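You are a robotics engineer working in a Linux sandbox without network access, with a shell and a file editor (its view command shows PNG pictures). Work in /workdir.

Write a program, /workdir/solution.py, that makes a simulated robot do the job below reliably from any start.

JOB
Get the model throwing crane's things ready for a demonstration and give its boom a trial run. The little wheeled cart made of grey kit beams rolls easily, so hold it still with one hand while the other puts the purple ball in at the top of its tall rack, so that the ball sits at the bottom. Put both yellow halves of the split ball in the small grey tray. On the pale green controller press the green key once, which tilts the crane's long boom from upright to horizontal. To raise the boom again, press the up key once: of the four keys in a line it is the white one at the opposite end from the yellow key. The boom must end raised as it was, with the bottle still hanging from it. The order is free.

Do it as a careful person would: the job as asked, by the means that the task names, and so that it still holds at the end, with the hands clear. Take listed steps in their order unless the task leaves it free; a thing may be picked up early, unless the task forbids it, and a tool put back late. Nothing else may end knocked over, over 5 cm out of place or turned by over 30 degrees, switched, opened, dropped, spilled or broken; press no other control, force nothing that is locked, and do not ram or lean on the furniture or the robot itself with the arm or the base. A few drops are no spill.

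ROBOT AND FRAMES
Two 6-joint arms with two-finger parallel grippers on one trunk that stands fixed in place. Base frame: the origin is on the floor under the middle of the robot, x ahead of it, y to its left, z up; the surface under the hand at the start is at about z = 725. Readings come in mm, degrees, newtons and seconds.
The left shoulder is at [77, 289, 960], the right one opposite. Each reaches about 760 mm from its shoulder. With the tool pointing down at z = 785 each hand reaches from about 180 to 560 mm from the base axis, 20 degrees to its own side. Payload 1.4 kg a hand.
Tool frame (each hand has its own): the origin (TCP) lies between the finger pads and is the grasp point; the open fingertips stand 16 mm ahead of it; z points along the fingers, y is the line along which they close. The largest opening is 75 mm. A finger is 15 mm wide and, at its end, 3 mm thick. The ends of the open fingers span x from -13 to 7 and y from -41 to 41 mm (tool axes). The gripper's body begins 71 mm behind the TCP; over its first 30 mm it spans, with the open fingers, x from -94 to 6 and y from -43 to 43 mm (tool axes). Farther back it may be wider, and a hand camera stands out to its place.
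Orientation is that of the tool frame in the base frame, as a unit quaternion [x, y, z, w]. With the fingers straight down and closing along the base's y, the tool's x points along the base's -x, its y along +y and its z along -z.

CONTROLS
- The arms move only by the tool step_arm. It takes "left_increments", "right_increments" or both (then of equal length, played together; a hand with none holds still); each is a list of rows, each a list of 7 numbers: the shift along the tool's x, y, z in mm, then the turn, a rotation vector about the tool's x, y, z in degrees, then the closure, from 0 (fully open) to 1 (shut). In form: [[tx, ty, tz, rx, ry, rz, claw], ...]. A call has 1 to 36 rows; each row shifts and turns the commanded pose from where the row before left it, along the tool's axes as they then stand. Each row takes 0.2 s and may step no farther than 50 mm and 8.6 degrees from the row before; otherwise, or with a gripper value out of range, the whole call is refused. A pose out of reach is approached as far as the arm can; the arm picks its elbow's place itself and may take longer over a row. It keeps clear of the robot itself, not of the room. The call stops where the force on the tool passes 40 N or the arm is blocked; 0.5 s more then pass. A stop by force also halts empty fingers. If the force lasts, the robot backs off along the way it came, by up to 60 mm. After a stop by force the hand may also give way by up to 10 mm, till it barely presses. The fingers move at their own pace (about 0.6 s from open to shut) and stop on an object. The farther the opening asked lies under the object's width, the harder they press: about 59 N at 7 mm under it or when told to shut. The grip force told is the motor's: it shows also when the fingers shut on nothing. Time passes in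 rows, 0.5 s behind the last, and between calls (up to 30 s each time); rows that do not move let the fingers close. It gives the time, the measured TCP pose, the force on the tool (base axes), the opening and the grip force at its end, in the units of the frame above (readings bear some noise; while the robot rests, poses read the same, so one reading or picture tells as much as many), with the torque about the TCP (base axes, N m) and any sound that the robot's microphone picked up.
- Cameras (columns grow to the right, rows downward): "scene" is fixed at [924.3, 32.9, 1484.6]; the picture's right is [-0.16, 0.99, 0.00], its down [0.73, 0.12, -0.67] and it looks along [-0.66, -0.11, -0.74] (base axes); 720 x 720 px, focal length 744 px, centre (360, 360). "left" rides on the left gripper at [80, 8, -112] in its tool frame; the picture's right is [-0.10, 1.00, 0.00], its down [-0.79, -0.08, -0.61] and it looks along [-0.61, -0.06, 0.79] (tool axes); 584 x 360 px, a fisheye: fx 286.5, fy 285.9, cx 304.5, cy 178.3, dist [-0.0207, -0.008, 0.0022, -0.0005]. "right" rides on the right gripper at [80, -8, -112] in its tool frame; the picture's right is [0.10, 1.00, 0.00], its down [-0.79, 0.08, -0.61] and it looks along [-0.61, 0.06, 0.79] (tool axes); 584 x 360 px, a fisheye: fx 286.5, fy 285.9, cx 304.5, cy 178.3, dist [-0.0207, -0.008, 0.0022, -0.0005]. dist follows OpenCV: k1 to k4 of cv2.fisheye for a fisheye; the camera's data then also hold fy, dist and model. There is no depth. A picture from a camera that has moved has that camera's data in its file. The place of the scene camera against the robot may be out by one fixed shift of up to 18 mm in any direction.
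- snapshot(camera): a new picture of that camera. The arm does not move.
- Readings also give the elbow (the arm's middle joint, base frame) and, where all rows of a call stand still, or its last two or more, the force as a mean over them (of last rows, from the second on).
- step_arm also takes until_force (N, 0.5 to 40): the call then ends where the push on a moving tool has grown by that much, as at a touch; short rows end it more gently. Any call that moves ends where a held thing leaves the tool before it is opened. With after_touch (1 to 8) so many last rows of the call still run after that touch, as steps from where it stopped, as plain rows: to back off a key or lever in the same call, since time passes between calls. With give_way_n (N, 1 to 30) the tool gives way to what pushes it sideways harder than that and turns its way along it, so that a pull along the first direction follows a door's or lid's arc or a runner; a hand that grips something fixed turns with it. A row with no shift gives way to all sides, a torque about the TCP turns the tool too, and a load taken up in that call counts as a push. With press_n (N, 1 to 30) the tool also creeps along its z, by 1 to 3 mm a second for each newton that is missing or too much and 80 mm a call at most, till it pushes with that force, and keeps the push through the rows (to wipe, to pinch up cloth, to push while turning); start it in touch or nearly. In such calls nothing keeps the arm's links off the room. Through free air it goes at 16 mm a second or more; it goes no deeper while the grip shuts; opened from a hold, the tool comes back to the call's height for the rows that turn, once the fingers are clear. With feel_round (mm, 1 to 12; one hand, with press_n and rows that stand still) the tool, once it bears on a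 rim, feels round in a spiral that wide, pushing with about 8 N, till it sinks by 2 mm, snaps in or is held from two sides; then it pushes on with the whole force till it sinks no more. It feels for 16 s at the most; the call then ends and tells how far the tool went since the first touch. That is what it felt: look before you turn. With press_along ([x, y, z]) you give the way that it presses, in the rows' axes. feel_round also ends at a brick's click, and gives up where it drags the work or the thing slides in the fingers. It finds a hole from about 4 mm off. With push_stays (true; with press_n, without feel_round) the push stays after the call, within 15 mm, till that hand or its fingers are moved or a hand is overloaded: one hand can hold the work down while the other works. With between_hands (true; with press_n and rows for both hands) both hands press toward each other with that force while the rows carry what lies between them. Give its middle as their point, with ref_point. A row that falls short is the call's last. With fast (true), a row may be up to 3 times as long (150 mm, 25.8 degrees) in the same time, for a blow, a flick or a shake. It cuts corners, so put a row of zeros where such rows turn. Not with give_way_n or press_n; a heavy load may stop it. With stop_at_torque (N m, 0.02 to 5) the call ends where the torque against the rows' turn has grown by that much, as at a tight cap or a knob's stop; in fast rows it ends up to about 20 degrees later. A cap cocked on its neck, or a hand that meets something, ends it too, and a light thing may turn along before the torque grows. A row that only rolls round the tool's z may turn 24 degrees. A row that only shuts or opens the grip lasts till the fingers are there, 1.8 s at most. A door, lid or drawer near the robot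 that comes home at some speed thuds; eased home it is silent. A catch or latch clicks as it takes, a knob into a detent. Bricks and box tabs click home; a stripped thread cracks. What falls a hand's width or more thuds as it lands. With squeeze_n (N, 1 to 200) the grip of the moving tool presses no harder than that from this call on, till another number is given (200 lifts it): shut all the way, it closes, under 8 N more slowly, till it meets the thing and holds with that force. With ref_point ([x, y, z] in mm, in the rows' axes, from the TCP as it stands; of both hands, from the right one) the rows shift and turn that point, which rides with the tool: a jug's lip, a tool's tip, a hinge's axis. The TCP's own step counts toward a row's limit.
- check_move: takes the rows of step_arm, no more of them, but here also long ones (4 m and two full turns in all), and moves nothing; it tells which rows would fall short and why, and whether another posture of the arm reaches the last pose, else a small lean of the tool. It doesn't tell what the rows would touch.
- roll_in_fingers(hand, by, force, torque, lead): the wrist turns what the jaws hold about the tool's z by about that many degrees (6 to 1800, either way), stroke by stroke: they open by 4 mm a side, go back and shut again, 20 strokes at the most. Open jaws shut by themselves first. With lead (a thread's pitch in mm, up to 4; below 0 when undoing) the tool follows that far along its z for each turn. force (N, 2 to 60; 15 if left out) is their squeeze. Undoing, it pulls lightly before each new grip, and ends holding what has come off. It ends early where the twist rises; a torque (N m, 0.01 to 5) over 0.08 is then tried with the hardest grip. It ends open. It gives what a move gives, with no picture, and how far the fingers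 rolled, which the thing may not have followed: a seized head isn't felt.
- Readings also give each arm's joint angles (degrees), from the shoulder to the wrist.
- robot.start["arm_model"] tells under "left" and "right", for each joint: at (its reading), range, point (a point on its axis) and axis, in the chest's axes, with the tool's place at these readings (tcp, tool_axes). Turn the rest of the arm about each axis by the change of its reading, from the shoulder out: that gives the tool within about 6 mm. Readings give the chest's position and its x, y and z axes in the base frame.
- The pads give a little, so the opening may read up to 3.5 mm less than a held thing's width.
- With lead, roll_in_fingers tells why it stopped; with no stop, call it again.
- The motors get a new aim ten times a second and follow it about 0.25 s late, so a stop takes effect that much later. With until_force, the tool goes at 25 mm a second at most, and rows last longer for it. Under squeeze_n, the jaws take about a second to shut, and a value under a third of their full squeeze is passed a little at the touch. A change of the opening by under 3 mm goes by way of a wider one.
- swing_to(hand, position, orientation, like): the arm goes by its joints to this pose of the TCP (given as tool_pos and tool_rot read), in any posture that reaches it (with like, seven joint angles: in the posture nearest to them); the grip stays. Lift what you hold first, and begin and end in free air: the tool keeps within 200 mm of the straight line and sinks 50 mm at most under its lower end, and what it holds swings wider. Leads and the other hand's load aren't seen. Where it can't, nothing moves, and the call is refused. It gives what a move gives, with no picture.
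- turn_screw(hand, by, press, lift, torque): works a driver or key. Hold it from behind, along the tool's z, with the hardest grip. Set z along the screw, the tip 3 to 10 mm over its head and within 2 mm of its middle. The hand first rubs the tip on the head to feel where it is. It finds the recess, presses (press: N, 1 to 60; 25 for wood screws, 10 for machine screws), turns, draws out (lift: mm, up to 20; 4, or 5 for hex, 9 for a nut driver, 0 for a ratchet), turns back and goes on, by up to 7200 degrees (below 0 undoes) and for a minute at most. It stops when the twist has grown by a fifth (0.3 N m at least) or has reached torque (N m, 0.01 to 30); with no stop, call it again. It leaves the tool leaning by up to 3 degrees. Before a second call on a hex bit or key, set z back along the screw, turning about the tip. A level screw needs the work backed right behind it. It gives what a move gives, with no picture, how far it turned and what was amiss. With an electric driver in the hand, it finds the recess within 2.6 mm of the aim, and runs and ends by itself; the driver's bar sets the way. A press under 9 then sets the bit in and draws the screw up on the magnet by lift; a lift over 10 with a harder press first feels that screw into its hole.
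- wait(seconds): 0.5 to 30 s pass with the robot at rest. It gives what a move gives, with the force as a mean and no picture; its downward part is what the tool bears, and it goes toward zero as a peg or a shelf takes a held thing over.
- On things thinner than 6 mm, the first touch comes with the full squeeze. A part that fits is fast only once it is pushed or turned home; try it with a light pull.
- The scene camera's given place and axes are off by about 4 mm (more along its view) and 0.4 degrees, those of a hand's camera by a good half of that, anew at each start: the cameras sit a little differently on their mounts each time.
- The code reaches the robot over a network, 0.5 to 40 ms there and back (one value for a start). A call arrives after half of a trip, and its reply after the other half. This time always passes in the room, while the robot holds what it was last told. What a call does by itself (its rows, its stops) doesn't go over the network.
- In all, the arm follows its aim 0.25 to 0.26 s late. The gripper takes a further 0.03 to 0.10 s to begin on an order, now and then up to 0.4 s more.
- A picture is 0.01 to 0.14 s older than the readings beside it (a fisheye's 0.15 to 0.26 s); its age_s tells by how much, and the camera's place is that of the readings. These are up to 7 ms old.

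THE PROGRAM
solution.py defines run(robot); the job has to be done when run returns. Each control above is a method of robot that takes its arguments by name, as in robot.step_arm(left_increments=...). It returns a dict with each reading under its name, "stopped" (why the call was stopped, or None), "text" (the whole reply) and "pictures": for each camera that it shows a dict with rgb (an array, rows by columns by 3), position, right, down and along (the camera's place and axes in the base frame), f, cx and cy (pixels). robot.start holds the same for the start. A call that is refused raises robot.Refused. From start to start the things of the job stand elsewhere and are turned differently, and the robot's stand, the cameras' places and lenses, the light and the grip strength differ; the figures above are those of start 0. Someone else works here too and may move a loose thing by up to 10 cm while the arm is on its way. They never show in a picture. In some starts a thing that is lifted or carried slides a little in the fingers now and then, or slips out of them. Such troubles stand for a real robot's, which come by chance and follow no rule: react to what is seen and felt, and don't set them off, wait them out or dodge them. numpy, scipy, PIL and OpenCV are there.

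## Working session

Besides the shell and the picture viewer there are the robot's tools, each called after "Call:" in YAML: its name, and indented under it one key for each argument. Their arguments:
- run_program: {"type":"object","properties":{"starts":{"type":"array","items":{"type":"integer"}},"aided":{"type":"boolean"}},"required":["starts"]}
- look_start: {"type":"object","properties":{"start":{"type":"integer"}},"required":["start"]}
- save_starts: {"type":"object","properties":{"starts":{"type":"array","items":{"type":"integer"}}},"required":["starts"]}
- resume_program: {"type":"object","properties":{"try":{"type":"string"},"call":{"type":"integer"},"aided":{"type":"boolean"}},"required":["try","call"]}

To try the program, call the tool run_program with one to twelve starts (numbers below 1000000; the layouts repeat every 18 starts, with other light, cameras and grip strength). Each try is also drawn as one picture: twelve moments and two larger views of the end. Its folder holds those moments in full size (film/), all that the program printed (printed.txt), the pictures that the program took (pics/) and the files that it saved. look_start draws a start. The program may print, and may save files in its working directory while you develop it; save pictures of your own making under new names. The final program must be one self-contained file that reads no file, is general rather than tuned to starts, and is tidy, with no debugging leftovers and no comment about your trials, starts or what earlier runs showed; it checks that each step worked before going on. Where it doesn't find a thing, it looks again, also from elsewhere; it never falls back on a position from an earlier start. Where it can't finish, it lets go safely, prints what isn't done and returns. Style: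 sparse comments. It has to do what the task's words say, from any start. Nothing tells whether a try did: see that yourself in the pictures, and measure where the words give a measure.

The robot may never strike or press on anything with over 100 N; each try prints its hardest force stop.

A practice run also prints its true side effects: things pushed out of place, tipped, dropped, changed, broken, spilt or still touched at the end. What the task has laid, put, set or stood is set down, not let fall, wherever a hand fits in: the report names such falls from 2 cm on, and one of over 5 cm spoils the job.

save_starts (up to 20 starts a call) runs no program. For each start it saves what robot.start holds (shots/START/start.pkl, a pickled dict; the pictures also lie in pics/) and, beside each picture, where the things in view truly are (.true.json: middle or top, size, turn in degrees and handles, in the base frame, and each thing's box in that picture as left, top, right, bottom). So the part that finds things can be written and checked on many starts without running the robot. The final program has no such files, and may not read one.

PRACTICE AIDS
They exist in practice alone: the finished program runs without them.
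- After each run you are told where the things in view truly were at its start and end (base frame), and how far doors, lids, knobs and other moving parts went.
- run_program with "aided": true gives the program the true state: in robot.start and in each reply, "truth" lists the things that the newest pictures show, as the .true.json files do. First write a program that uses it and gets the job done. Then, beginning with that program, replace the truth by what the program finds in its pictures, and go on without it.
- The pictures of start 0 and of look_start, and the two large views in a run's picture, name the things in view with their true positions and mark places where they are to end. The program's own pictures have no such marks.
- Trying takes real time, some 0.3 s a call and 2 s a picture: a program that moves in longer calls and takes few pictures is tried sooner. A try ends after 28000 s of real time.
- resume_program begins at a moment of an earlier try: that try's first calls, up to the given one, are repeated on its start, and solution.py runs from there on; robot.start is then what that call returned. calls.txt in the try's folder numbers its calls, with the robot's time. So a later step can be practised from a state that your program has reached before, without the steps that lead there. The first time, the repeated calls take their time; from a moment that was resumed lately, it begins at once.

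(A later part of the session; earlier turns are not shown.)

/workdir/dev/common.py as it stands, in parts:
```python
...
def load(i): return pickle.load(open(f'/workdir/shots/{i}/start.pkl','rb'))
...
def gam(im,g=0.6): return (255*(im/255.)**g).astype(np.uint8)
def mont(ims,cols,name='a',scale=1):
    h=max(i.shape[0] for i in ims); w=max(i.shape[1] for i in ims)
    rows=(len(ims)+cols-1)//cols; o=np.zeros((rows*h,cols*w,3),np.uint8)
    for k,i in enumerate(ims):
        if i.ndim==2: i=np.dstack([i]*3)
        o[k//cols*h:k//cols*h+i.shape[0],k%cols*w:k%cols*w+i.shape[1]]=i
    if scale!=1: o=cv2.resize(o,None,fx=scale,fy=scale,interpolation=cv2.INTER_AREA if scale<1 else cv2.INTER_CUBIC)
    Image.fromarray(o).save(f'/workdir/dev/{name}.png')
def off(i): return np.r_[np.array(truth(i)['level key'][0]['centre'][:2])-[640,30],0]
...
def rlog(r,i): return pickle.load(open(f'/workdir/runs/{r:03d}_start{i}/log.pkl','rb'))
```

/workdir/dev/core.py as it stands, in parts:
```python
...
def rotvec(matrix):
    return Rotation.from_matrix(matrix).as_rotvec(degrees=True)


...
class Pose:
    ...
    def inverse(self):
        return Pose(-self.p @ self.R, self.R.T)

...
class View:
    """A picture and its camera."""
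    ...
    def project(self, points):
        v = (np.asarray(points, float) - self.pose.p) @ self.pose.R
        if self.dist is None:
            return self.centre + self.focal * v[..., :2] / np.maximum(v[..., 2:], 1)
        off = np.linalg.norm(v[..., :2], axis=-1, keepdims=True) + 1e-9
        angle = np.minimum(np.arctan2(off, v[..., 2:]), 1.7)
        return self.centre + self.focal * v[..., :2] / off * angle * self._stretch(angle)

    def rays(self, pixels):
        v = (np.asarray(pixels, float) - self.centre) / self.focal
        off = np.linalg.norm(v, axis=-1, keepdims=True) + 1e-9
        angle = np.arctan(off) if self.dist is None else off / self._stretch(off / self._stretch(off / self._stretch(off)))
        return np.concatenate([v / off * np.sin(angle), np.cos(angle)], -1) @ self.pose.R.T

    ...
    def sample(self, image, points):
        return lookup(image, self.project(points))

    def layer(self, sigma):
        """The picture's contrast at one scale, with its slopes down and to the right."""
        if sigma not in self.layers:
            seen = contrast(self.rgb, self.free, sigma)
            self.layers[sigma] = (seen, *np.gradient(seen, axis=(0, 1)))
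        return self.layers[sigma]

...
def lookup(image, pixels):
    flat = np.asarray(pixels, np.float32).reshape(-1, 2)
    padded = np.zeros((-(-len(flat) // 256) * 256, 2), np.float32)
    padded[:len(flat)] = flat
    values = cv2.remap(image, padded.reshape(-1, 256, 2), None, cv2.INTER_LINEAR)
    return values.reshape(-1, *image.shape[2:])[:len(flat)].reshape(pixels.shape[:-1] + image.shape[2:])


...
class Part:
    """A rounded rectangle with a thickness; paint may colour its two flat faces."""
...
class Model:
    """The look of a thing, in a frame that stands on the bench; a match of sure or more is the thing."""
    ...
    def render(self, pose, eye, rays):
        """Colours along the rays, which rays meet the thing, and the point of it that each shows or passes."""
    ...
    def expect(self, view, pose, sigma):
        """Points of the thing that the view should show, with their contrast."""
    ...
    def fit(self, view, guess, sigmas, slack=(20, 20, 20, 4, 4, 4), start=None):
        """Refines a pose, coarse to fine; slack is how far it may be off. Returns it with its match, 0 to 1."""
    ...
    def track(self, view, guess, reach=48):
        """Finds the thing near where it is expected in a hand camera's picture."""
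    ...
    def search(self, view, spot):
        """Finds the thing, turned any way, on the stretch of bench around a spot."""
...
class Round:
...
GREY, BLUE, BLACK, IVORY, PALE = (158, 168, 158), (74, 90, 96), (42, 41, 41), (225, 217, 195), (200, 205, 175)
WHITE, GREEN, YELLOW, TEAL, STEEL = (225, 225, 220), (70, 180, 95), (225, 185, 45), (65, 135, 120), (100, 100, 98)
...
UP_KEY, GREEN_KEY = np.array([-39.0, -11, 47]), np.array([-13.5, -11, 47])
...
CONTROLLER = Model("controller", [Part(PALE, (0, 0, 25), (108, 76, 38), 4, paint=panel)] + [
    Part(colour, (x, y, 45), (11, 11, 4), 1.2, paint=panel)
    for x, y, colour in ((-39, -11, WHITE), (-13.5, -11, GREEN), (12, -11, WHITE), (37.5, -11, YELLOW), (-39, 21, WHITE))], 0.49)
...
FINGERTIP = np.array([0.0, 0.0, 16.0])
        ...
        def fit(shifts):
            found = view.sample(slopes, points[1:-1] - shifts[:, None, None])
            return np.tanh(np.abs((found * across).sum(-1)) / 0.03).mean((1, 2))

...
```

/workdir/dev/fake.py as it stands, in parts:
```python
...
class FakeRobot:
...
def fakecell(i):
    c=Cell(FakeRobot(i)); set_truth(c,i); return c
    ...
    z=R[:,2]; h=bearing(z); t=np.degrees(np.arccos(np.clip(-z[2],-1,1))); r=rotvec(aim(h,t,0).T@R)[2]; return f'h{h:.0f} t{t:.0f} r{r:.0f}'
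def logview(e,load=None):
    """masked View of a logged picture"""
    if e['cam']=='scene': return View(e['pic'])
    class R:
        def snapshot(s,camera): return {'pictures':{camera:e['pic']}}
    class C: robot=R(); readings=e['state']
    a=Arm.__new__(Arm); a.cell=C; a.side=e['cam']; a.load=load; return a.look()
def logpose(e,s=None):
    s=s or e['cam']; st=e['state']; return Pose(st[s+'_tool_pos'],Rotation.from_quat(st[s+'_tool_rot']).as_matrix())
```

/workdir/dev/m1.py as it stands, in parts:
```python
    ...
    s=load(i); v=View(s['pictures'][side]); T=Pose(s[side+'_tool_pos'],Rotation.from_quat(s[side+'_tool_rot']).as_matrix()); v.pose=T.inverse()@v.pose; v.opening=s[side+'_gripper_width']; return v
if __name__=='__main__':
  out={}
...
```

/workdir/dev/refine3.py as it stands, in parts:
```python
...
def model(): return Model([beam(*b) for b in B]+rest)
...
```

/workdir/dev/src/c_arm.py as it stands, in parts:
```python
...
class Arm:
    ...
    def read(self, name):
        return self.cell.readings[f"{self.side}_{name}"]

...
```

```bash
cd /workdir/dev; python - <<'E'
s=open('fake.py').read()
s=s.replace("def logview(e,load=None):","MOUNTS=pickle.load(open('/workdir/dev/mounts.pkl','rb'))\ndef logview(e,load=None,start=None):")
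s=s.replace("a.load=load; return","a.load=load; a.mount=MOUNTS[start,a.side] if start is not None else a.pose.inverse()@View(e['pic']).pose; return")
s+='''
def overlay(v,model,pose,box=None,scale=2):
    u0,v0,u1,v1=box or (0,0,*v.free.shape[::-1]); px=np.stack(np.meshgrid(np.arange(u0,u1,1/scale),np.arange(v0,v1,1/scale)),-1)
    im,gap,_=model.render(pose,v.pose.p,v.rays(px)); pic=gam(lookup(v.rgb,px),.7); free=lookup(v.free,px)>0
    e=cv2.Canny(im.astype(np.uint8),30,60)>0; o=pic.copy(); o[e&free]=(255,0,0); return pic,o
'''
open('fake.py','w').write(s)
E
cat > m4.py <<'E'
from fake import *
ims=[]
for i,ks in ((12,[51,52,53]),(2,[66,70,71])):
    L=rlog(18,i); c=fakecell(i); pose=c.controller
    for n,k in enumerate(ks):
        if L[k]['cam']=='scene': continue
        v=logview(L[k],start=i)
        pose,m=CONTROLLER.track(v,pose) if n==0 or m<.3 else CONTROLLER.fit(v,pose,(4,2.5,2,1.3,1.3))
        print(i,k,round(m,2),pose(UP_KEY),rotvec(pose.R@c.controller.R.T))
        if n==2 or (i,k)==(2,70): ims+=overlay(v,CONTROLLER,pose,(170,70,370,290),3.3)
mont(ims[:4],2,scale=1)
E
python m4.py
```

```text
12 51 0.74 [651.3 131.6 765. ] [-0.   1.3 -0.1]
12 52 0.55 [653.4 129.  764.8] [-0.1  2.  -0.2]
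12 53 0.47 [654.2 127.9 763. ] [-2.1  2.5 -1.1]
2 70 0.36 [685.5  18.8 772. ] [-3.   1.9 -1.4]
```

View /workdir/dev/a.png

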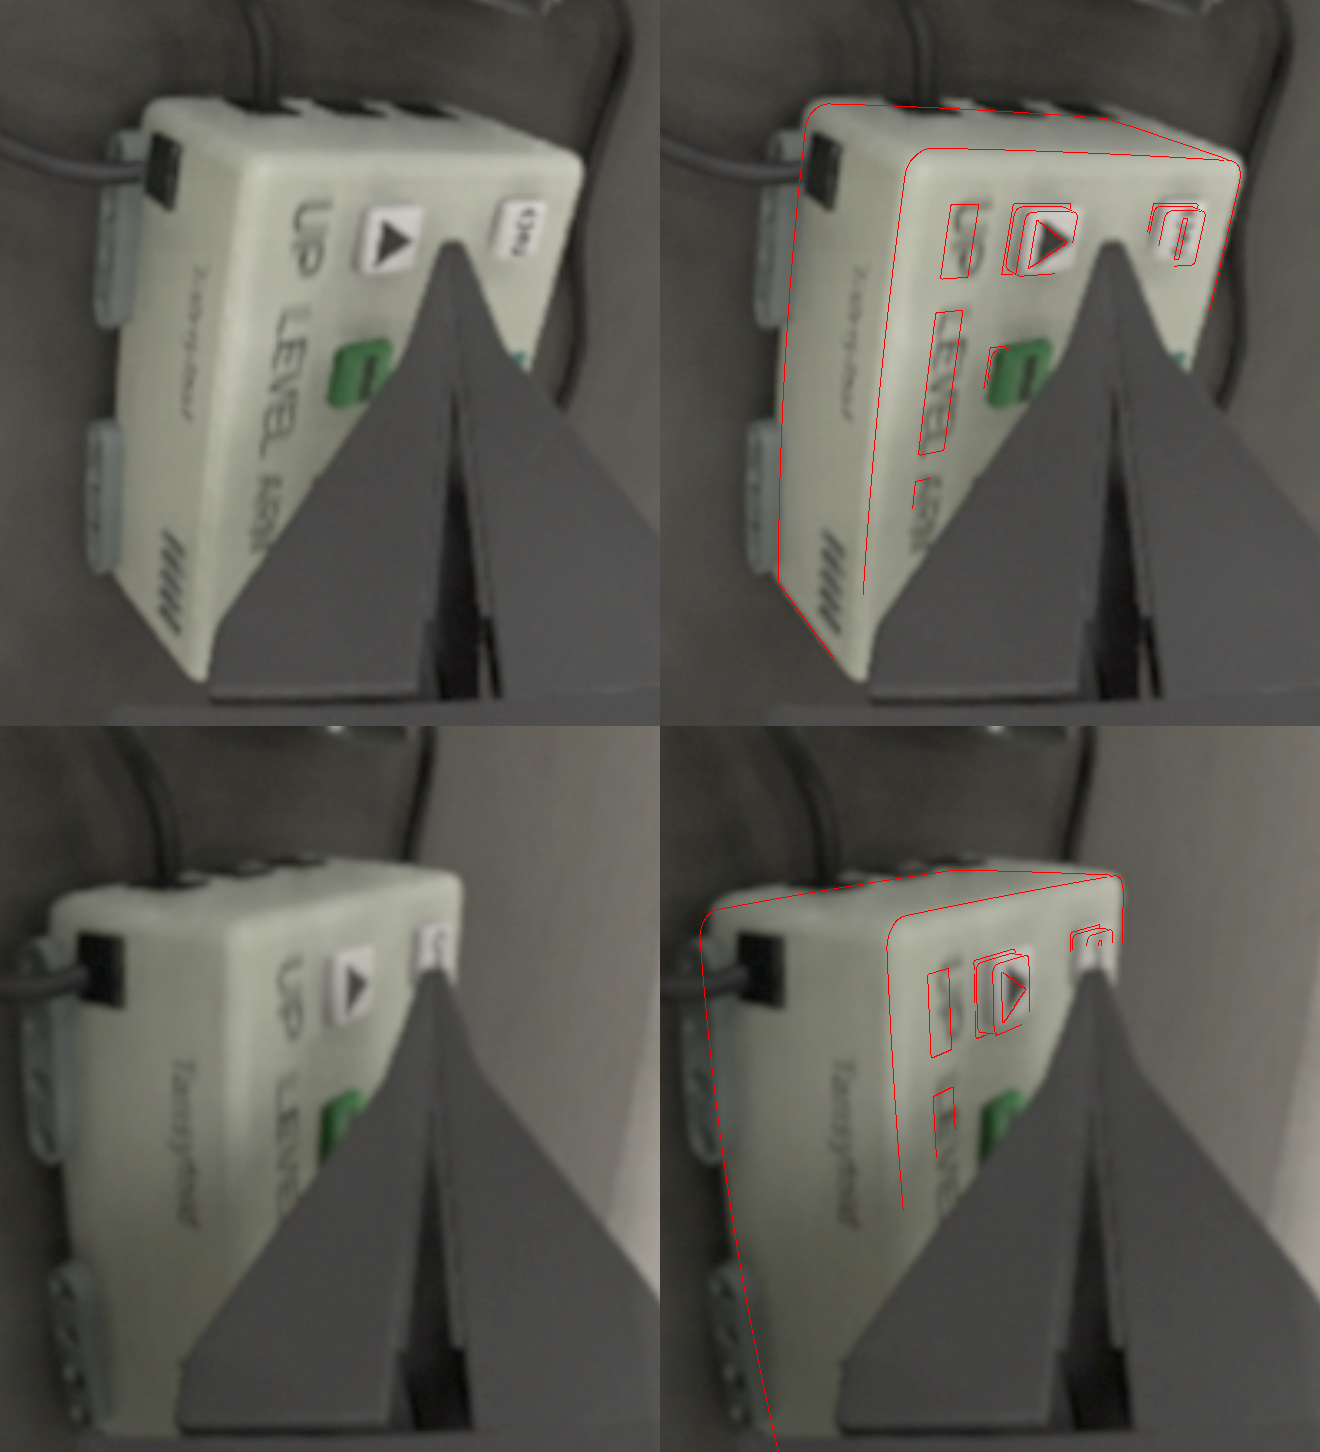

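```bash
cd /workdir/dev; cat > m5.py <<'E'
from fake import *
D=[]
for i in (1,2,5,9,12,16):
    L=rlog(18,i); c=fakecell(i); pose=None; seen=[]
    for k,e in enumerate(L):
        if e['tag']!='try_b' or e['cam']!='left': continue
        T=logpose(e); rel=c.controller.inverse()(T(FINGERTIP))
        if any(np.linalg.norm(rel-s)<7 for s in seen): continue
        v=logview(e,start=i)
        pose,m=CONTROLLER.track(v,c.controller) if pose is None else CONTROLLER.fit(v,pose,(4,2.5,2,1.3,1.3))
        seen.append(rel); print(i,k,round(m,2),pose.inverse()(T(FINGERTIP))); D.append((i,k,v,pose,m,T))
pickle.dump(D,open('ctlD.pkl','wb'))
def face(o,a,b,ra,rb):
    g=np.stack(np.meshgrid(np.arange(*ra,.125),np.arange(*rb,-.125)),-1); P=o+g[...,:1]*a+g[...,1:]*b; acc=0;w=0
    for i,k,v,pose,m,T in D:
        if m>.64: f=v.sample(v.free,pose(P))[...,None].astype(float); acc=acc+f*v.sample(v.rgb,pose(P)); w=w+f
    im=gam((acc/(w+1e-3)).astype(np.uint8),.7).copy()
    for u in range(-60,61,10):
        x=int((u-ra[0])*8)
        if 0<=x<im.shape[1]: im[::6,x]=(255,0,0); cv2.putText(im,str(u),(x,10),0,.35,(255,0,0))
        y=int((rb[0]-u)*8)
        if 0<=y<im.shape[0]: im[y,::6]=(255,0,0); cv2.putText(im,str(u),(0,y),0,.35,(255,0,0))
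    return im
a=face(np.array([0,-38,0]),X,Z,(-62,62),(50,-8)); b=face(np.array([-54,0,0]),Y,Z,(-50,50),(50,-8)); t=face(np.array([0,0,44]),X,Y,(-62,62),(44,-44))
o=np.zeros((464+704,992+800,3),np.uint8); o[:464,:992]=a; o[:464,992:]=b; o[464:,:992]=t; mont([o],1,scale=.85)
E
timeout 580 python m5.py | paste - - 
```

```text
(no output)
```

View /workdir/dev/a.png

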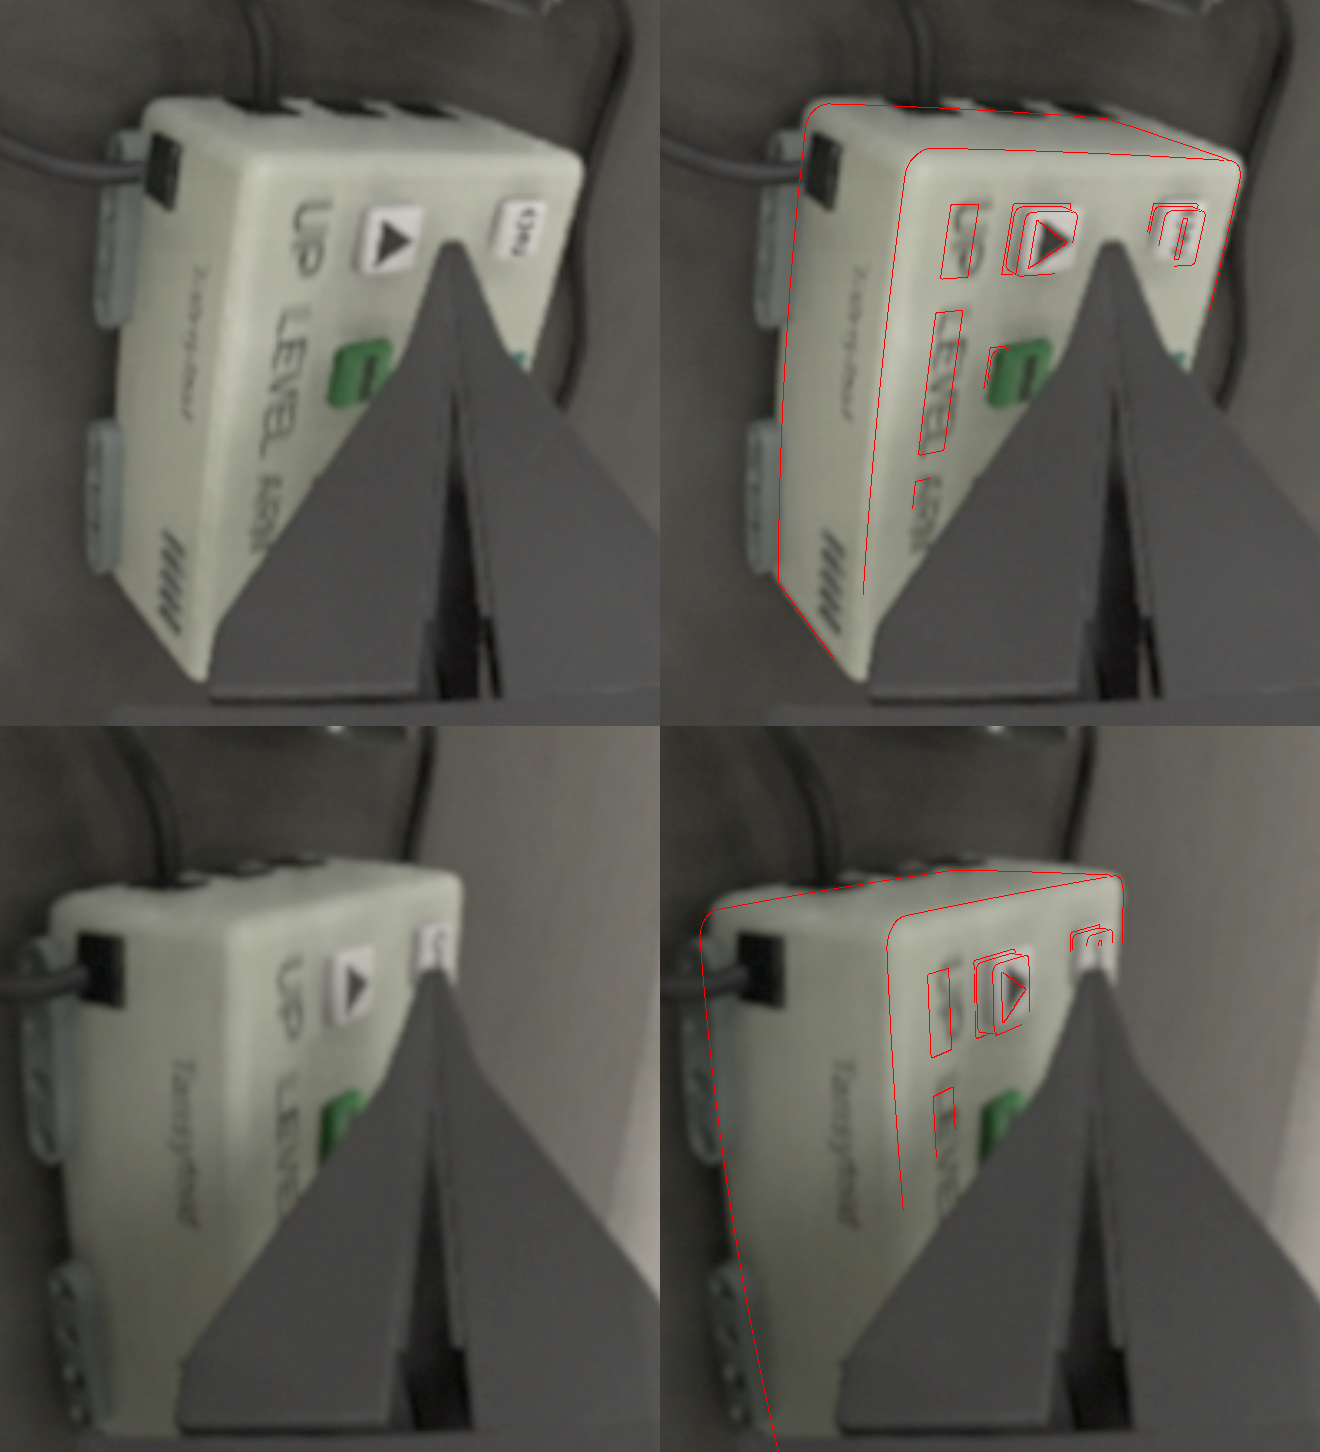

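```bash
cd /workdir/dev; ls -la ctlD.pkl; free -m; ps aux --sort=-%cpu | head -5 | cut -c1-200; (time timeout 100 python -u m5.py) 2>&1 | tail -20
```

```text
-rw-r--r-- 1 agent agent 1867648012 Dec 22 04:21 ctlD.pkl
               total        used        free      shared  buff/cache   available
Mem:            3984         274        3801          13          66        3710
Swap:              0           0           0
USER       PID %CPU %MEM    VSZ   RSS TTY      STAT START   TIME COMMAND
root         1  0.1  0.2  62248 11560 ?        S<Ll Dec21   0:32 /process_api --firecracker-init --addr 0.0.0.0:2024 --max-ws-buffer-size 32768 --block-local-connections --log-vsock-port 5002 --contro
root      5546  0.1  0.0      0     0 ?        I    04:19   0:00 [kworker/1:2-virtio_vsock]
root        50  0.1  0.0      0     0 ?        S    Dec21   0:21 [kswapd0]
12 63 0.77 [-11.6 -26.6 133.5]
12 67 0.73 [-27.1 -17.9 139.2]
12 68 0.57 [-36.   -7.3  75.4]
12 69 0.48 [-37.6 -11.2  60.1]
12 70 0.47 [-33.6  34.5  43.3]
12 71 0.42 [-33.  -13.9  51.5]
12 73 0.5 [-27.9  48.3  41.4]
12 99 0.23 [-14.1 -59.5 123. ]
12 103 0.24 [-35.  -56.4 131.5]
16 26 0.76 [ -8.7 -18.6 118.9]
16 27 0.65 [-10.1   0.6  67.1]
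16 28 0.57 [-12.4  -6.1  57.3]
16 31 0.74 [-26.5 -16.8 122.5]
16 32 0.52 [-37.6   1.   68.1]
16 33 0.46 [-39.1  -5.5  56.2]
bash: line 141:  5699 Killed                     timeout 100 python -u m5.py

real	1m28.131s
user	0m52.281s
sys	0m25.172s
```

```bash
cd /workdir/dev; rm ctlD.pkl; sed -i "s/        seen.append(rel); print/        v.layers={}\n        if m<.35: pose=None; continue\n        seen.append(rel); 0 and print/" m5.py; timeout 400 python -u m5.py; ls -la ctlD.pkl
```

```text
-rw-r--r-- 1 agent agent 53032461 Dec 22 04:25 ctlD.pkl
```

View /workdir/dev/a.png

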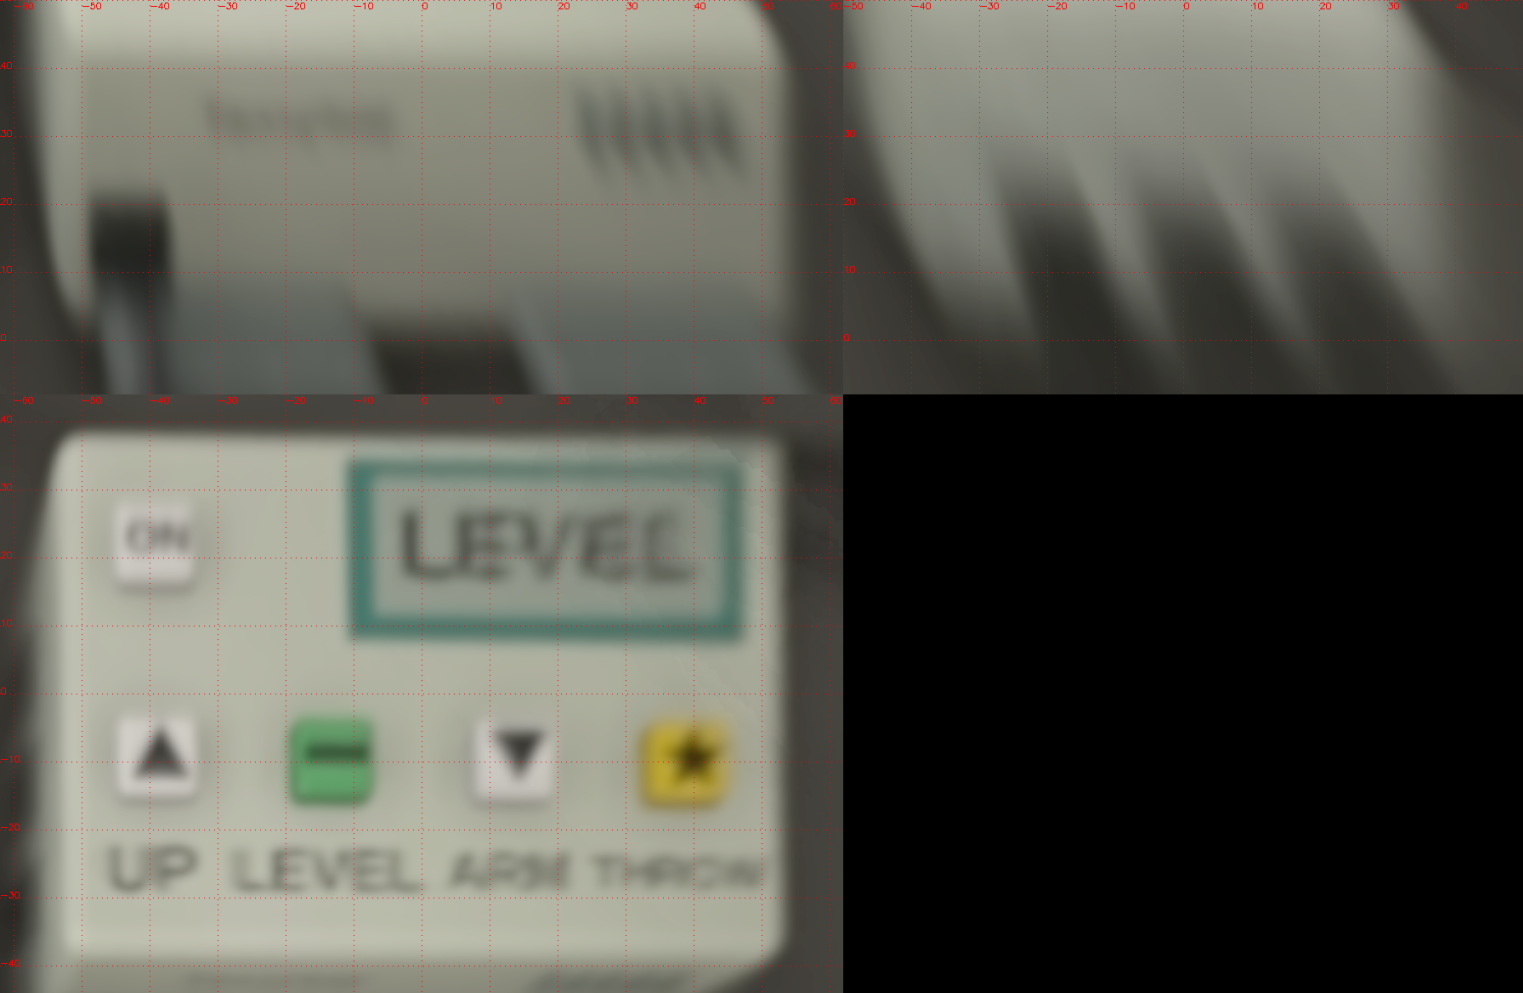

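```bash
cd /workdir/dev; cat > m6.py <<'E'
from fake import *
import multiprocessing as mp, sys
P0=dict(x0=-54,x1=54,y0=-38,y1=38,zb=3,r=4,inset=1.5,fz=1.5,pitch=25.5,ks=11,kz=47,ony=21,onx=-39,dx=18.3,dy=21,dw=29,dh=13,fw=3,ly=-26.2,lh=6,
  sx=-43.3,sz=14.5,sw=11.5,sh=13,so=.5,ey=-2,ep=19,ew=12,ez=14,eh=13,eo=.5,fx=31,fl=39,fy=-40,fyb=40,fh=4,fwid=9.4,vx=34.5,vz=31,fb=78,sock=35)
STEP=dict(fb=12,sock=12,pitch=.2,r=1)
def stamp(word,w,h):
    im=np.zeros((120,500),np.uint8); cv2.putText(im,word,(20,100),cv2.FONT_HERSHEY_SIMPLEX,3,255,12); x,y,a,b=cv2.boundingRect(im)
    return cv2.resize(im[y:y+b,x:x+a],(w,h),interpolation=cv2.INTER_AREA)
def make(P):
    g=type('g',(),P); image=np.full((400,480,3),PALE,np.uint8)
    def fill(colour,centre,outline): cv2.fillPoly(image,[np.int32((np.array(outline)+centre[:2])*[4,-4]+[240,200])],colour)
    square,arrow=np.array([(-1,-1),(1,-1),(1,1),(-1,1)]),np.array([(-4,-3),(4,-3),(0,4)])
    star=[(r*np.sin(a),r*np.cos(a)) for r,a in zip([4.4,1.8]*5,np.radians(range(0,360,36)))]
    fill(TEAL,(g.dx,g.dy),square*[g.dw,g.dh]); fill((160,170,148),(g.dx,g.dy),square*[g.dw-g.fw,g.dh-g.fw])
    keys=[(-13.5-g.pitch,-11,WHITE,arrow),(-13.5,-11,GREEN,square*[4.2,1.1]),(-13.5+g.pitch,-11,WHITE,-arrow),(-13.5+2*g.pitch,-11,YELLOW,star),(g.onx,g.ony,WHITE,square*[4,.5])]
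    for x,y,c,s in keys: fill(c,(x,y),square*6.5); fill(BLACK,(x,y),s)
    for word,a,b in (('UP',-46,-33),('LEVEL',-27.5,.5),('ARM',4,22),('THROW',25,51)):
        s=stamp(word,int(4*(b-a)),int(4*g.lh))[...,None]/255*.5; u,v=int(240+4*a),int(200-4*(g.ly+g.lh/2)); r=image[v:v+s.shape[0],u:u+s.shape[1]]; r[:]=r*(1-s)
    panel=lambda part,at,d:lookup(image,part.pose(at)[:,:2]*[4,-4]+[240,200])
    cx,cy,L,W=(g.x0+g.x1)/2,(g.y0+g.y1)/2,g.x1-g.x0,g.y1-g.y0; dark=(g.sock,)*3; blue=np.array(BLUE)*g.fb/74
    parts=[Part(PALE,(cx,cy,(g.zb+44-g.fz)/2),(L,W,44-g.fz-g.zb),g.r),Part(PALE,(cx,cy,42),(L-2*g.inset,W-2*g.inset,4),3,paint=panel)]
    parts+=[Part(c,(x,y,g.kz-2),(g.ks,g.ks,4),1.2,paint=panel) for x,y,c,s in keys]
    parts+=[Part(dark,(g.sx,g.y0,g.sz),(g.sw,2*g.so,g.sh),.1)]+[Part(dark,(g.x0,g.ey+k*g.ep,g.ez),(2*g.eo,g.ew,g.eh),.1) for k in (-1,0,1)]
    parts+=[Part(blue,(s*g.fx,y,g.fh),(g.fl,g.fwid,7.8),g.fwid/2) for s in (-1,1) for y in (g.fy,g.fyb)]
    parts+=[Part(np.array(PALE)*.72,(g.vx,g.y0,g.vz),(23,.4,10),.1)]
    return Model('controller',parts,.49)
def score(M,D):
    t=[]
    for v,pose in D:
        p,w=M.expect(v,pose,1.3 if v.dist is not None else 1.0); f=lookup(v.layer(1.3 if v.dist is not None else 1.0)[0],v.project(pose(p))); t.append((f*w).sum()/np.sqrt((f**2).sum()*(w**2).sum()))
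    return np.array(t)
def refit(M,D):
    for d in D:
        v=d[0]; d[1]=M.fit(v,d[1],(1.3,1.3) if v.dist is not None else (1.0,1.0),(20,20,20,4,4,4) if v.dist is not None else (40,40,40,1,1,15))[0]
def job(a): return score(make(a),D).mean()
if __name__=='__main__':
    H=pickle.load(open('ctlD.pkl','rb')); H=[h for h in H if h[3].inverse()(h[5](FINGERTIP))[1]<12]; H=H[::max(1,len(H)//24)]
    D=[[h[2],h[3]] for h in H]; nh=len(D)
    for i in (0,1,3,5,7,8,10,12,14,17):
        v=View(load(i)['pictures']['scene']); o=off(i); p=CONTROLLER.search(v,(640+o[0],15+o[1]))[0]; v.layers={}; D.append([v,p])
    P=dict(P0); M=make(P)
    for d in D[:nh]: d[1]=M.fit(d[0],d[1],(2.5,2,1.3))[0]; d[0].layers={}
    for sweep in range(7):
        refit(make(P),D); s=score(make(P),D); base=s.mean(); print(sweep,nh,s[:nh].mean(),s[:nh].min(),s[nh:].mean(),flush=True)
        names=list(P); h={k:STEP.get(k,1.0)*(1 if sweep<3 else .6) for k in names}
        with mp.Pool(2) as pool: r=np.array(pool.map(job,[{**P,k:P[k]+sg*h[k]} if not(k in('so','eo') and P[k]+sg*h[k]<.1) else P for k in names for sg in (-1,1)])).reshape(-1,2)
        for k,(a,b) in zip(names,r):
            c=a+b-2*base; P[k]+=.8*h[k]*float(np.clip((a-b)/(2*c) if c<0 else np.sign(b-a),-1.5,1.5))
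        for k in ('so','eo','inset','fz'): P[k]=max(P[k],.2)
        print({k:round(float(x),1) for k,x in P.items()},flush=True); pickle.dump(P,open('ctlP.pkl','wb'))
E
export OMP_NUM_THREADS=1 OPENBLAS_NUM_THREADS=1; sed -i 's/^import multiprocessing as mp, sys/import multiprocessing as mp, sys; cv2.setNumThreads(0)/' m6.py; (timeout 1700 python m6.py > o1.txt 2>&1 &); sleep 300; cat o1.txt
```

```text
0 30 0.74294263 0.5721769 0.68318856
{'x0': -54.0, 'x1': 54.2, 'y0': -38.1, 'y1': 38.3, 'zb': 3.7, 'r': 2.8, 'inset': 1.2, 'fz': 1.2, 'pitch': 25.7, 'ks': 12.2, 'kz': 46.9, 'ony': 19.8, 'onx': -39.8, 'dx': 18.3, 'dy': 21.0, 'dw': 29.1, 'dh': 13.3, 'fw': 2.8, 'ly': -26.3, 'lh': 6.0, 'sx': -42.8, 'sz': 13.9, 'sw': 11.8, 'sh': 12.2, 'so': 0.2, 'ey': -0.8, 'ep': 18.7, 'ew': 10.8, 'ez': 12.9, 'eh': 13.8, 'eo': 1.3, 'fx': 29.8, 'fl': 38.6, 'fy': -39.8, 'fyb': 39.6, 'fh': 4.8, 'fwid': 8.8, 'vx': 35.1, 'vz': 31.5, 'fb': 84.3, 'sock': 49.4}
1 30 0.80376595 0.64467615 0.7244604
```

```bash
cd /workdir/runs; f(){ echo "#### $1"; grep -v "survey" 018_start$1/out.txt | cut -c1-170; }; for i in 1 2 9 16; do f $i | awk '/== try_boom/{exit} {print}' | tr '\n' ';' | sed 's/  */ /g; s/sight //g; s/array//g'; echo; done
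```

```text
#### 1;== clear_halves 0 0.0; half [10.9 -5.8 9.8]; half [10.4 -5. 8.1]; half [ 7.8 -6.8 9. ]; gripped 48.9; tray 0.73 [ 4.7 -6.1 11.2] [-0.7 -0.7 1.7]; tray 0.8 [ 5.3 -6.9 9.9] [-0.9 -2. 1.7]; tray 0.63 [ 2.8 -5.7 10.2] [-0.5 0.2 2.2]; stowed [([-33.4, 2.2, 33.3])]; half [-3.3 11.6 -0.5]; half [-2.3 12.3 -1. ]; half [-0.4 9.8 -1.3]; gripped 50.4; tray 0.67 [-3. 4. 0.6] [ 0.8 0.9 -1.3]; tray 0.68 [-2.4 4.9 -0. ] [ 0.4 1. -1.6]; stowed [([39.1, 6.6, 30.1]), ([-34.8, 7.2, 29.9])];== load_ball 61 145.3; ball [ 3.8 4.5 -3.6]; ball [ 5.1 4.7 -3.2]; ball [ 5.1 4.7 -3.7]; gripped 50.5; cart 0.54 [-1.4 -4.6 9.4] [-1.2 -1. 0.9]; cart 0.54 [-1.3 -4.7 10.9] [-1.2 -0.5 0.5]; cart 0.47 [-2.6 -5.4 11.7] [-1.4 -0.1 0.1]; holding 12.2; cart 0.62 [ 9.5 -4.4 -0.3] [-0.1 3.2 3.1]; cart 0.56 [10.7 -5.2 -1. ] [-0.2 3.2 3. ]; !! 98 None ['heard: thud'];
#### 2;== clear_halves 0 0.0; half [ -8.5 -13.5 2.1]; half [ -9.1 -17.8 3.6]; half [ -7.4 -15.5 2.7]; gripped 51.1; tray 0.79 [1.9 1.2 3.6] [ 0.9 2.3 -2.2]; tray 0.76 [ 3.1 -0.3 3.3] [ 1.2 2.2 -2. ]; stowed [([23.5, 12.9, 33.7])]; half [ 4. -3.7 0.4]; half [ 3.4 -1.5 -0.2]; half [ 4.7 -1.8 -0.9]; gripped 50.1; tray 0.8 [ 5. -1.9 -1.2] [-1. 0.5 2.6]; tray 0.81 [ 6.8 -2.7 -1.9] [-1.2 0.2 2.4]; stowed [([-36.8, 4.8, 32.4]), ([19.2, 6.4, 32.1])];== load_ball 54 134.5; ball [ 3.7 3.4 -2.4]; ball [ 4. 5.1 -2.8]; ball [ 4.3 7.6 -4.7]; gripped 50.1; cart 0.54 [1.4 3.5 1.6] [-0.2 0.9 -1. ]; cart 0.55 [3.6 4.9 2.1] [ 0.1 0.3 -0.4]; cart 0.48 [1.9 4. 2.1] [-0.2 0.2 -0.6]; holding 10.9; cart 0.68 [ 8.3 -2.6 0.4] [-1.6 2.7 2.8]; cart 0.59 [ 9.1 -3. -0.3] [-1.6 2.9 2.8]; !! 99 None ['heard: thud'];
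#### 9;== clear_halves 0 0.0; half [6. 3.9 4.9]; half [3.7 1.8 4.5]; half [3.1 1.9 3.7]; gripped 50.9; tray 0.76 [ 9.8 -0.8 2.5] [ 3.6 -1.9 -2.5]; tray 0.55 [11.1 -0.5 7.9] [ 5.6 -4.9 -2.6]; stowed [([-34.2, -4. , 29. ])]; half [-3. 2.4 7.2]; half [-3.6 0.6 5.8]; half [-4.6 -0.2 5.6]; gripped 50.2; tray 0.66 [-0.4 3.8 8.1] [ 0.3 3. -1.1]; tray 0.6 [-2.5 4.9 3.7] [ 6.8 6. -0.2]; stowed [([55.4, 4.9, 29.1]), ([-20.4, 0.1, 42.9])];clear_halves: the half is not seen in the tray;== clear_halves 58 140.7;== load_ball 59 140.7; ball [ 6.7 -6.3 -6.6]; ball [ 7.1 -6.6 -6.4]; ball [ 6.9 -6.4 -6.2]; ball [ 7. -7.9 -5.9]; gripped 49.9; cart 0.59 [1.1 0.8 3.9] [-0.3 -1.9 0.5]; cart 0.54 [1.6 1.2 4.9] [-0.6 -2. 0.6]; cart 0.47 [-1.2 0. 5.1] [-0.7 -2.3 1. ]; holding 11.6; cart 0.66 [15.3 12.2 -4.1] [ 0.3 3.5 -0.4]; cart 0.67 [15. 12.9 -4.3] [ 0.2 3.5 -0.4]; cart 0.63 [15.5 10.9 -4.7] [ 0.3 3.5 -0.5]; !! 101 None ['heard: thud'];
#### 16;== clear_halves 0 0.0; half [ 14.4 -12.4 5.2]; half [ 12.6 -13.2 4.8]; half [ 11.6 -12.4 4. ]; gripped 49.0; tray 0.75 [ 3.8 -5.9 3.3] [-1.5 -1.6 0.5]; tray 0.74 [ 1.6 -5.2 2.6] [-1.4 -2.3 0.9]; stowed [([27.9, 4.1, 33.5])]; half [-2.2 1.6 3.2]; half [-2.7 2.2 2.9]; half [-4.2 -0.1 2.4]; gripped 49.9; tray 0.75 [ 0. -1.2 0.5] [ 1.7 -1.5 1.7]; tray 0.73 [-1.3 -1.1 -0.1] [ 1.6 -1.1 1.4]; stowed [([-23.7, 8.8, 32.5]), ([31.3, 6.1, 32.3])];== load_ball 58 169.5; ball [ 0.5 -1.4 -1.6]; ball [ 1.3 -0.8 -2. ]; ball [ 2.7 -2.8 -2.6]; gripped 50.0; cart 0.52 [-3.4 1.7 2.9] [-0.5 0.7 0.3]; cart 0.51 [-2.6 2.7 3.9] [-0.5 0.7 0.2]; cart 0.46 [-4.2 1.5 4.5] [-0.5 0.9 -0.3]; holding 11.8; cart 0.67 [ 4.8 3.5 -0.5] [-0.5 3.2 3.4]; cart 0.64 [ 6. 3.9 -1. ] [-0.3 3.3 3.4]; !! 107 None ['heard: thud'];
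```

```bash
sleep 570; cut -c1-700 /workdir/dev/o1.txt | tail -5
```

```text
4 30 0.8284324 0.6668047 0.7591051
{'x0': -53.8, 'x1': 54.2, 'y0': -38.6, 'y1': 38.9, 'zb': 4.0, 'r': 1.3, 'inset': 1.1, 'fz': 1.2, 'pitch': 26.1, 'ks': 12.1, 'kz': 47.3, 'ony': 20.2, 'onx': -40.1, 'dx': 18.4, 'dy': 21.1, 'dw': 29.1, 'dh': 13.5, 'fw': 3.1, 'ly': -26.5, 'lh': 6.3, 'sx': -42.9, 'sz': 14.4, 'sw': 11.8, 'sh': 12.9, 'so': 0.2, 'ey': 0.3, 'ep': 19.7, 'ew': 9.8, 'ez': 12.9, 'eh': 13.3, 'eo': 1.4, 'fx': 29.5, 'fl': 38.2, 'fy': -40.0, 'fyb': 40.1, 'fh': 5.6, 'fwid': 8.9, 'vx': 34.8, 'vz': 32.1, 'fb': 95.2, 'sock': 66.9}
5 30 0.830248 0.66494995 0.76454926
{'x0': -53.7, 'x1': 54.2, 'y0': -38.6, 'y1': 39.0, 'zb': 4.1, 'r': 1.3, 'inset': 1.1, 'fz': 1.2, 'pitch': 26.1, 'ks': 12.1, 'kz': 47.3, 'ony': 20.2, 'onx': -40.2, 'dx': 18.5, 'dy': 21.2, 'dw': 29.1, 'dh': 13.5, 'fw': 3.2, 'ly': -26.6, 'lh': 6.3, 'sx': -43.0, 'sz': 14.6, 'sw': 11.8, 'sh': 13.1, 'so': 0.2, 'ey': 0.4, 'ep': 19.8, 'ew': 9.6, 'ez': 12.8, 'eh': 12.9, 'eo': 1.4, 'fx': 29.5, 'fl': 38.3, 'fy': -40.0, 'fyb': 40.2, 'fh': 5.7, 'fwid': 9.0, 'vx': 34.7, 'vz': 32.2, 'fb': 95.5, 'sock': 68.4}
6 30 0.8327446 0.6779205 0.7650963
```

```bash
sleep 560; cut -c1-700 /workdir/dev/o1.txt | tail -6; pgrep -f m6.py
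```

```text
4 30 0.8284324 0.6668047 0.7591051
{'x0': -53.8, 'x1': 54.2, 'y0': -38.6, 'y1': 38.9, 'zb': 4.0, 'r': 1.3, 'inset': 1.1, 'fz': 1.2, 'pitch': 26.1, 'ks': 12.1, 'kz': 47.3, 'ony': 20.2, 'onx': -40.1, 'dx': 18.4, 'dy': 21.1, 'dw': 29.1, 'dh': 13.5, 'fw': 3.1, 'ly': -26.5, 'lh': 6.3, 'sx': -42.9, 'sz': 14.4, 'sw': 11.8, 'sh': 12.9, 'so': 0.2, 'ey': 0.3, 'ep': 19.7, 'ew': 9.8, 'ez': 12.9, 'eh': 13.3, 'eo': 1.4, 'fx': 29.5, 'fl': 38.2, 'fy': -40.0, 'fyb': 40.1, 'fh': 5.6, 'fwid': 8.9, 'vx': 34.8, 'vz': 32.1, 'fb': 95.2, 'sock': 66.9}
5 30 0.830248 0.66494995 0.76454926
{'x0': -53.7, 'x1': 54.2, 'y0': -38.6, 'y1': 39.0, 'zb': 4.1, 'r': 1.3, 'inset': 1.1, 'fz': 1.2, 'pitch': 26.1, 'ks': 12.1, 'kz': 47.3, 'ony': 20.2, 'onx': -40.2, 'dx': 18.5, 'dy': 21.2, 'dw': 29.1, 'dh': 13.5, 'fw': 3.2, 'ly': -26.6, 'lh': 6.3, 'sx': -43.0, 'sz': 14.6, 'sw': 11.8, 'sh': 13.1, 'so': 0.2, 'ey': 0.4, 'ep': 19.8, 'ew': 9.6, 'ez': 12.8, 'eh': 12.9, 'eo': 1.4, 'fx': 29.5, 'fl': 38.3, 'fy': -40.0, 'fyb': 40.2, 'fh': 5.7, 'fwid': 9.0, 'vx': 34.7, 'vz': 32.2, 'fb': 95.5, 'sock': 68.4}
6 30 0.8327446 0.6779205 0.7650963
{'x0': -53.7, 'x1': 54.2, 'y0': -38.7, 'y1': 39.1, 'zb': 4.2, 'r': 1.3, 'inset': 1.1, 'fz': 1.2, 'pitch': 26.1, 'ks': 12.1, 'kz': 47.3, 'ony': 20.2, 'onx': -40.1, 'dx': 18.6, 'dy': 21.2, 'dw': 29.1, 'dh': 13.6, 'fw': 3.2, 'ly': -26.6, 'lh': 6.2, 'sx': -43.0, 'sz': 14.7, 'sw': 11.8, 'sh': 13.0, 'so': 0.2, 'ey': 0.5, 'ep': 19.8, 'ew': 10.3, 'ez': 12.9, 'eh': 12.8, 'eo': 1.5, 'fx': 29.5, 'fl': 38.2, 'fy': -40.1, 'fyb': 40.3, 'fh': 5.9, 'fwid': 9.0, 'vx': 34.7, 'vz': 32.3, 'fb': 95.6, 'sock': 67.7}
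```

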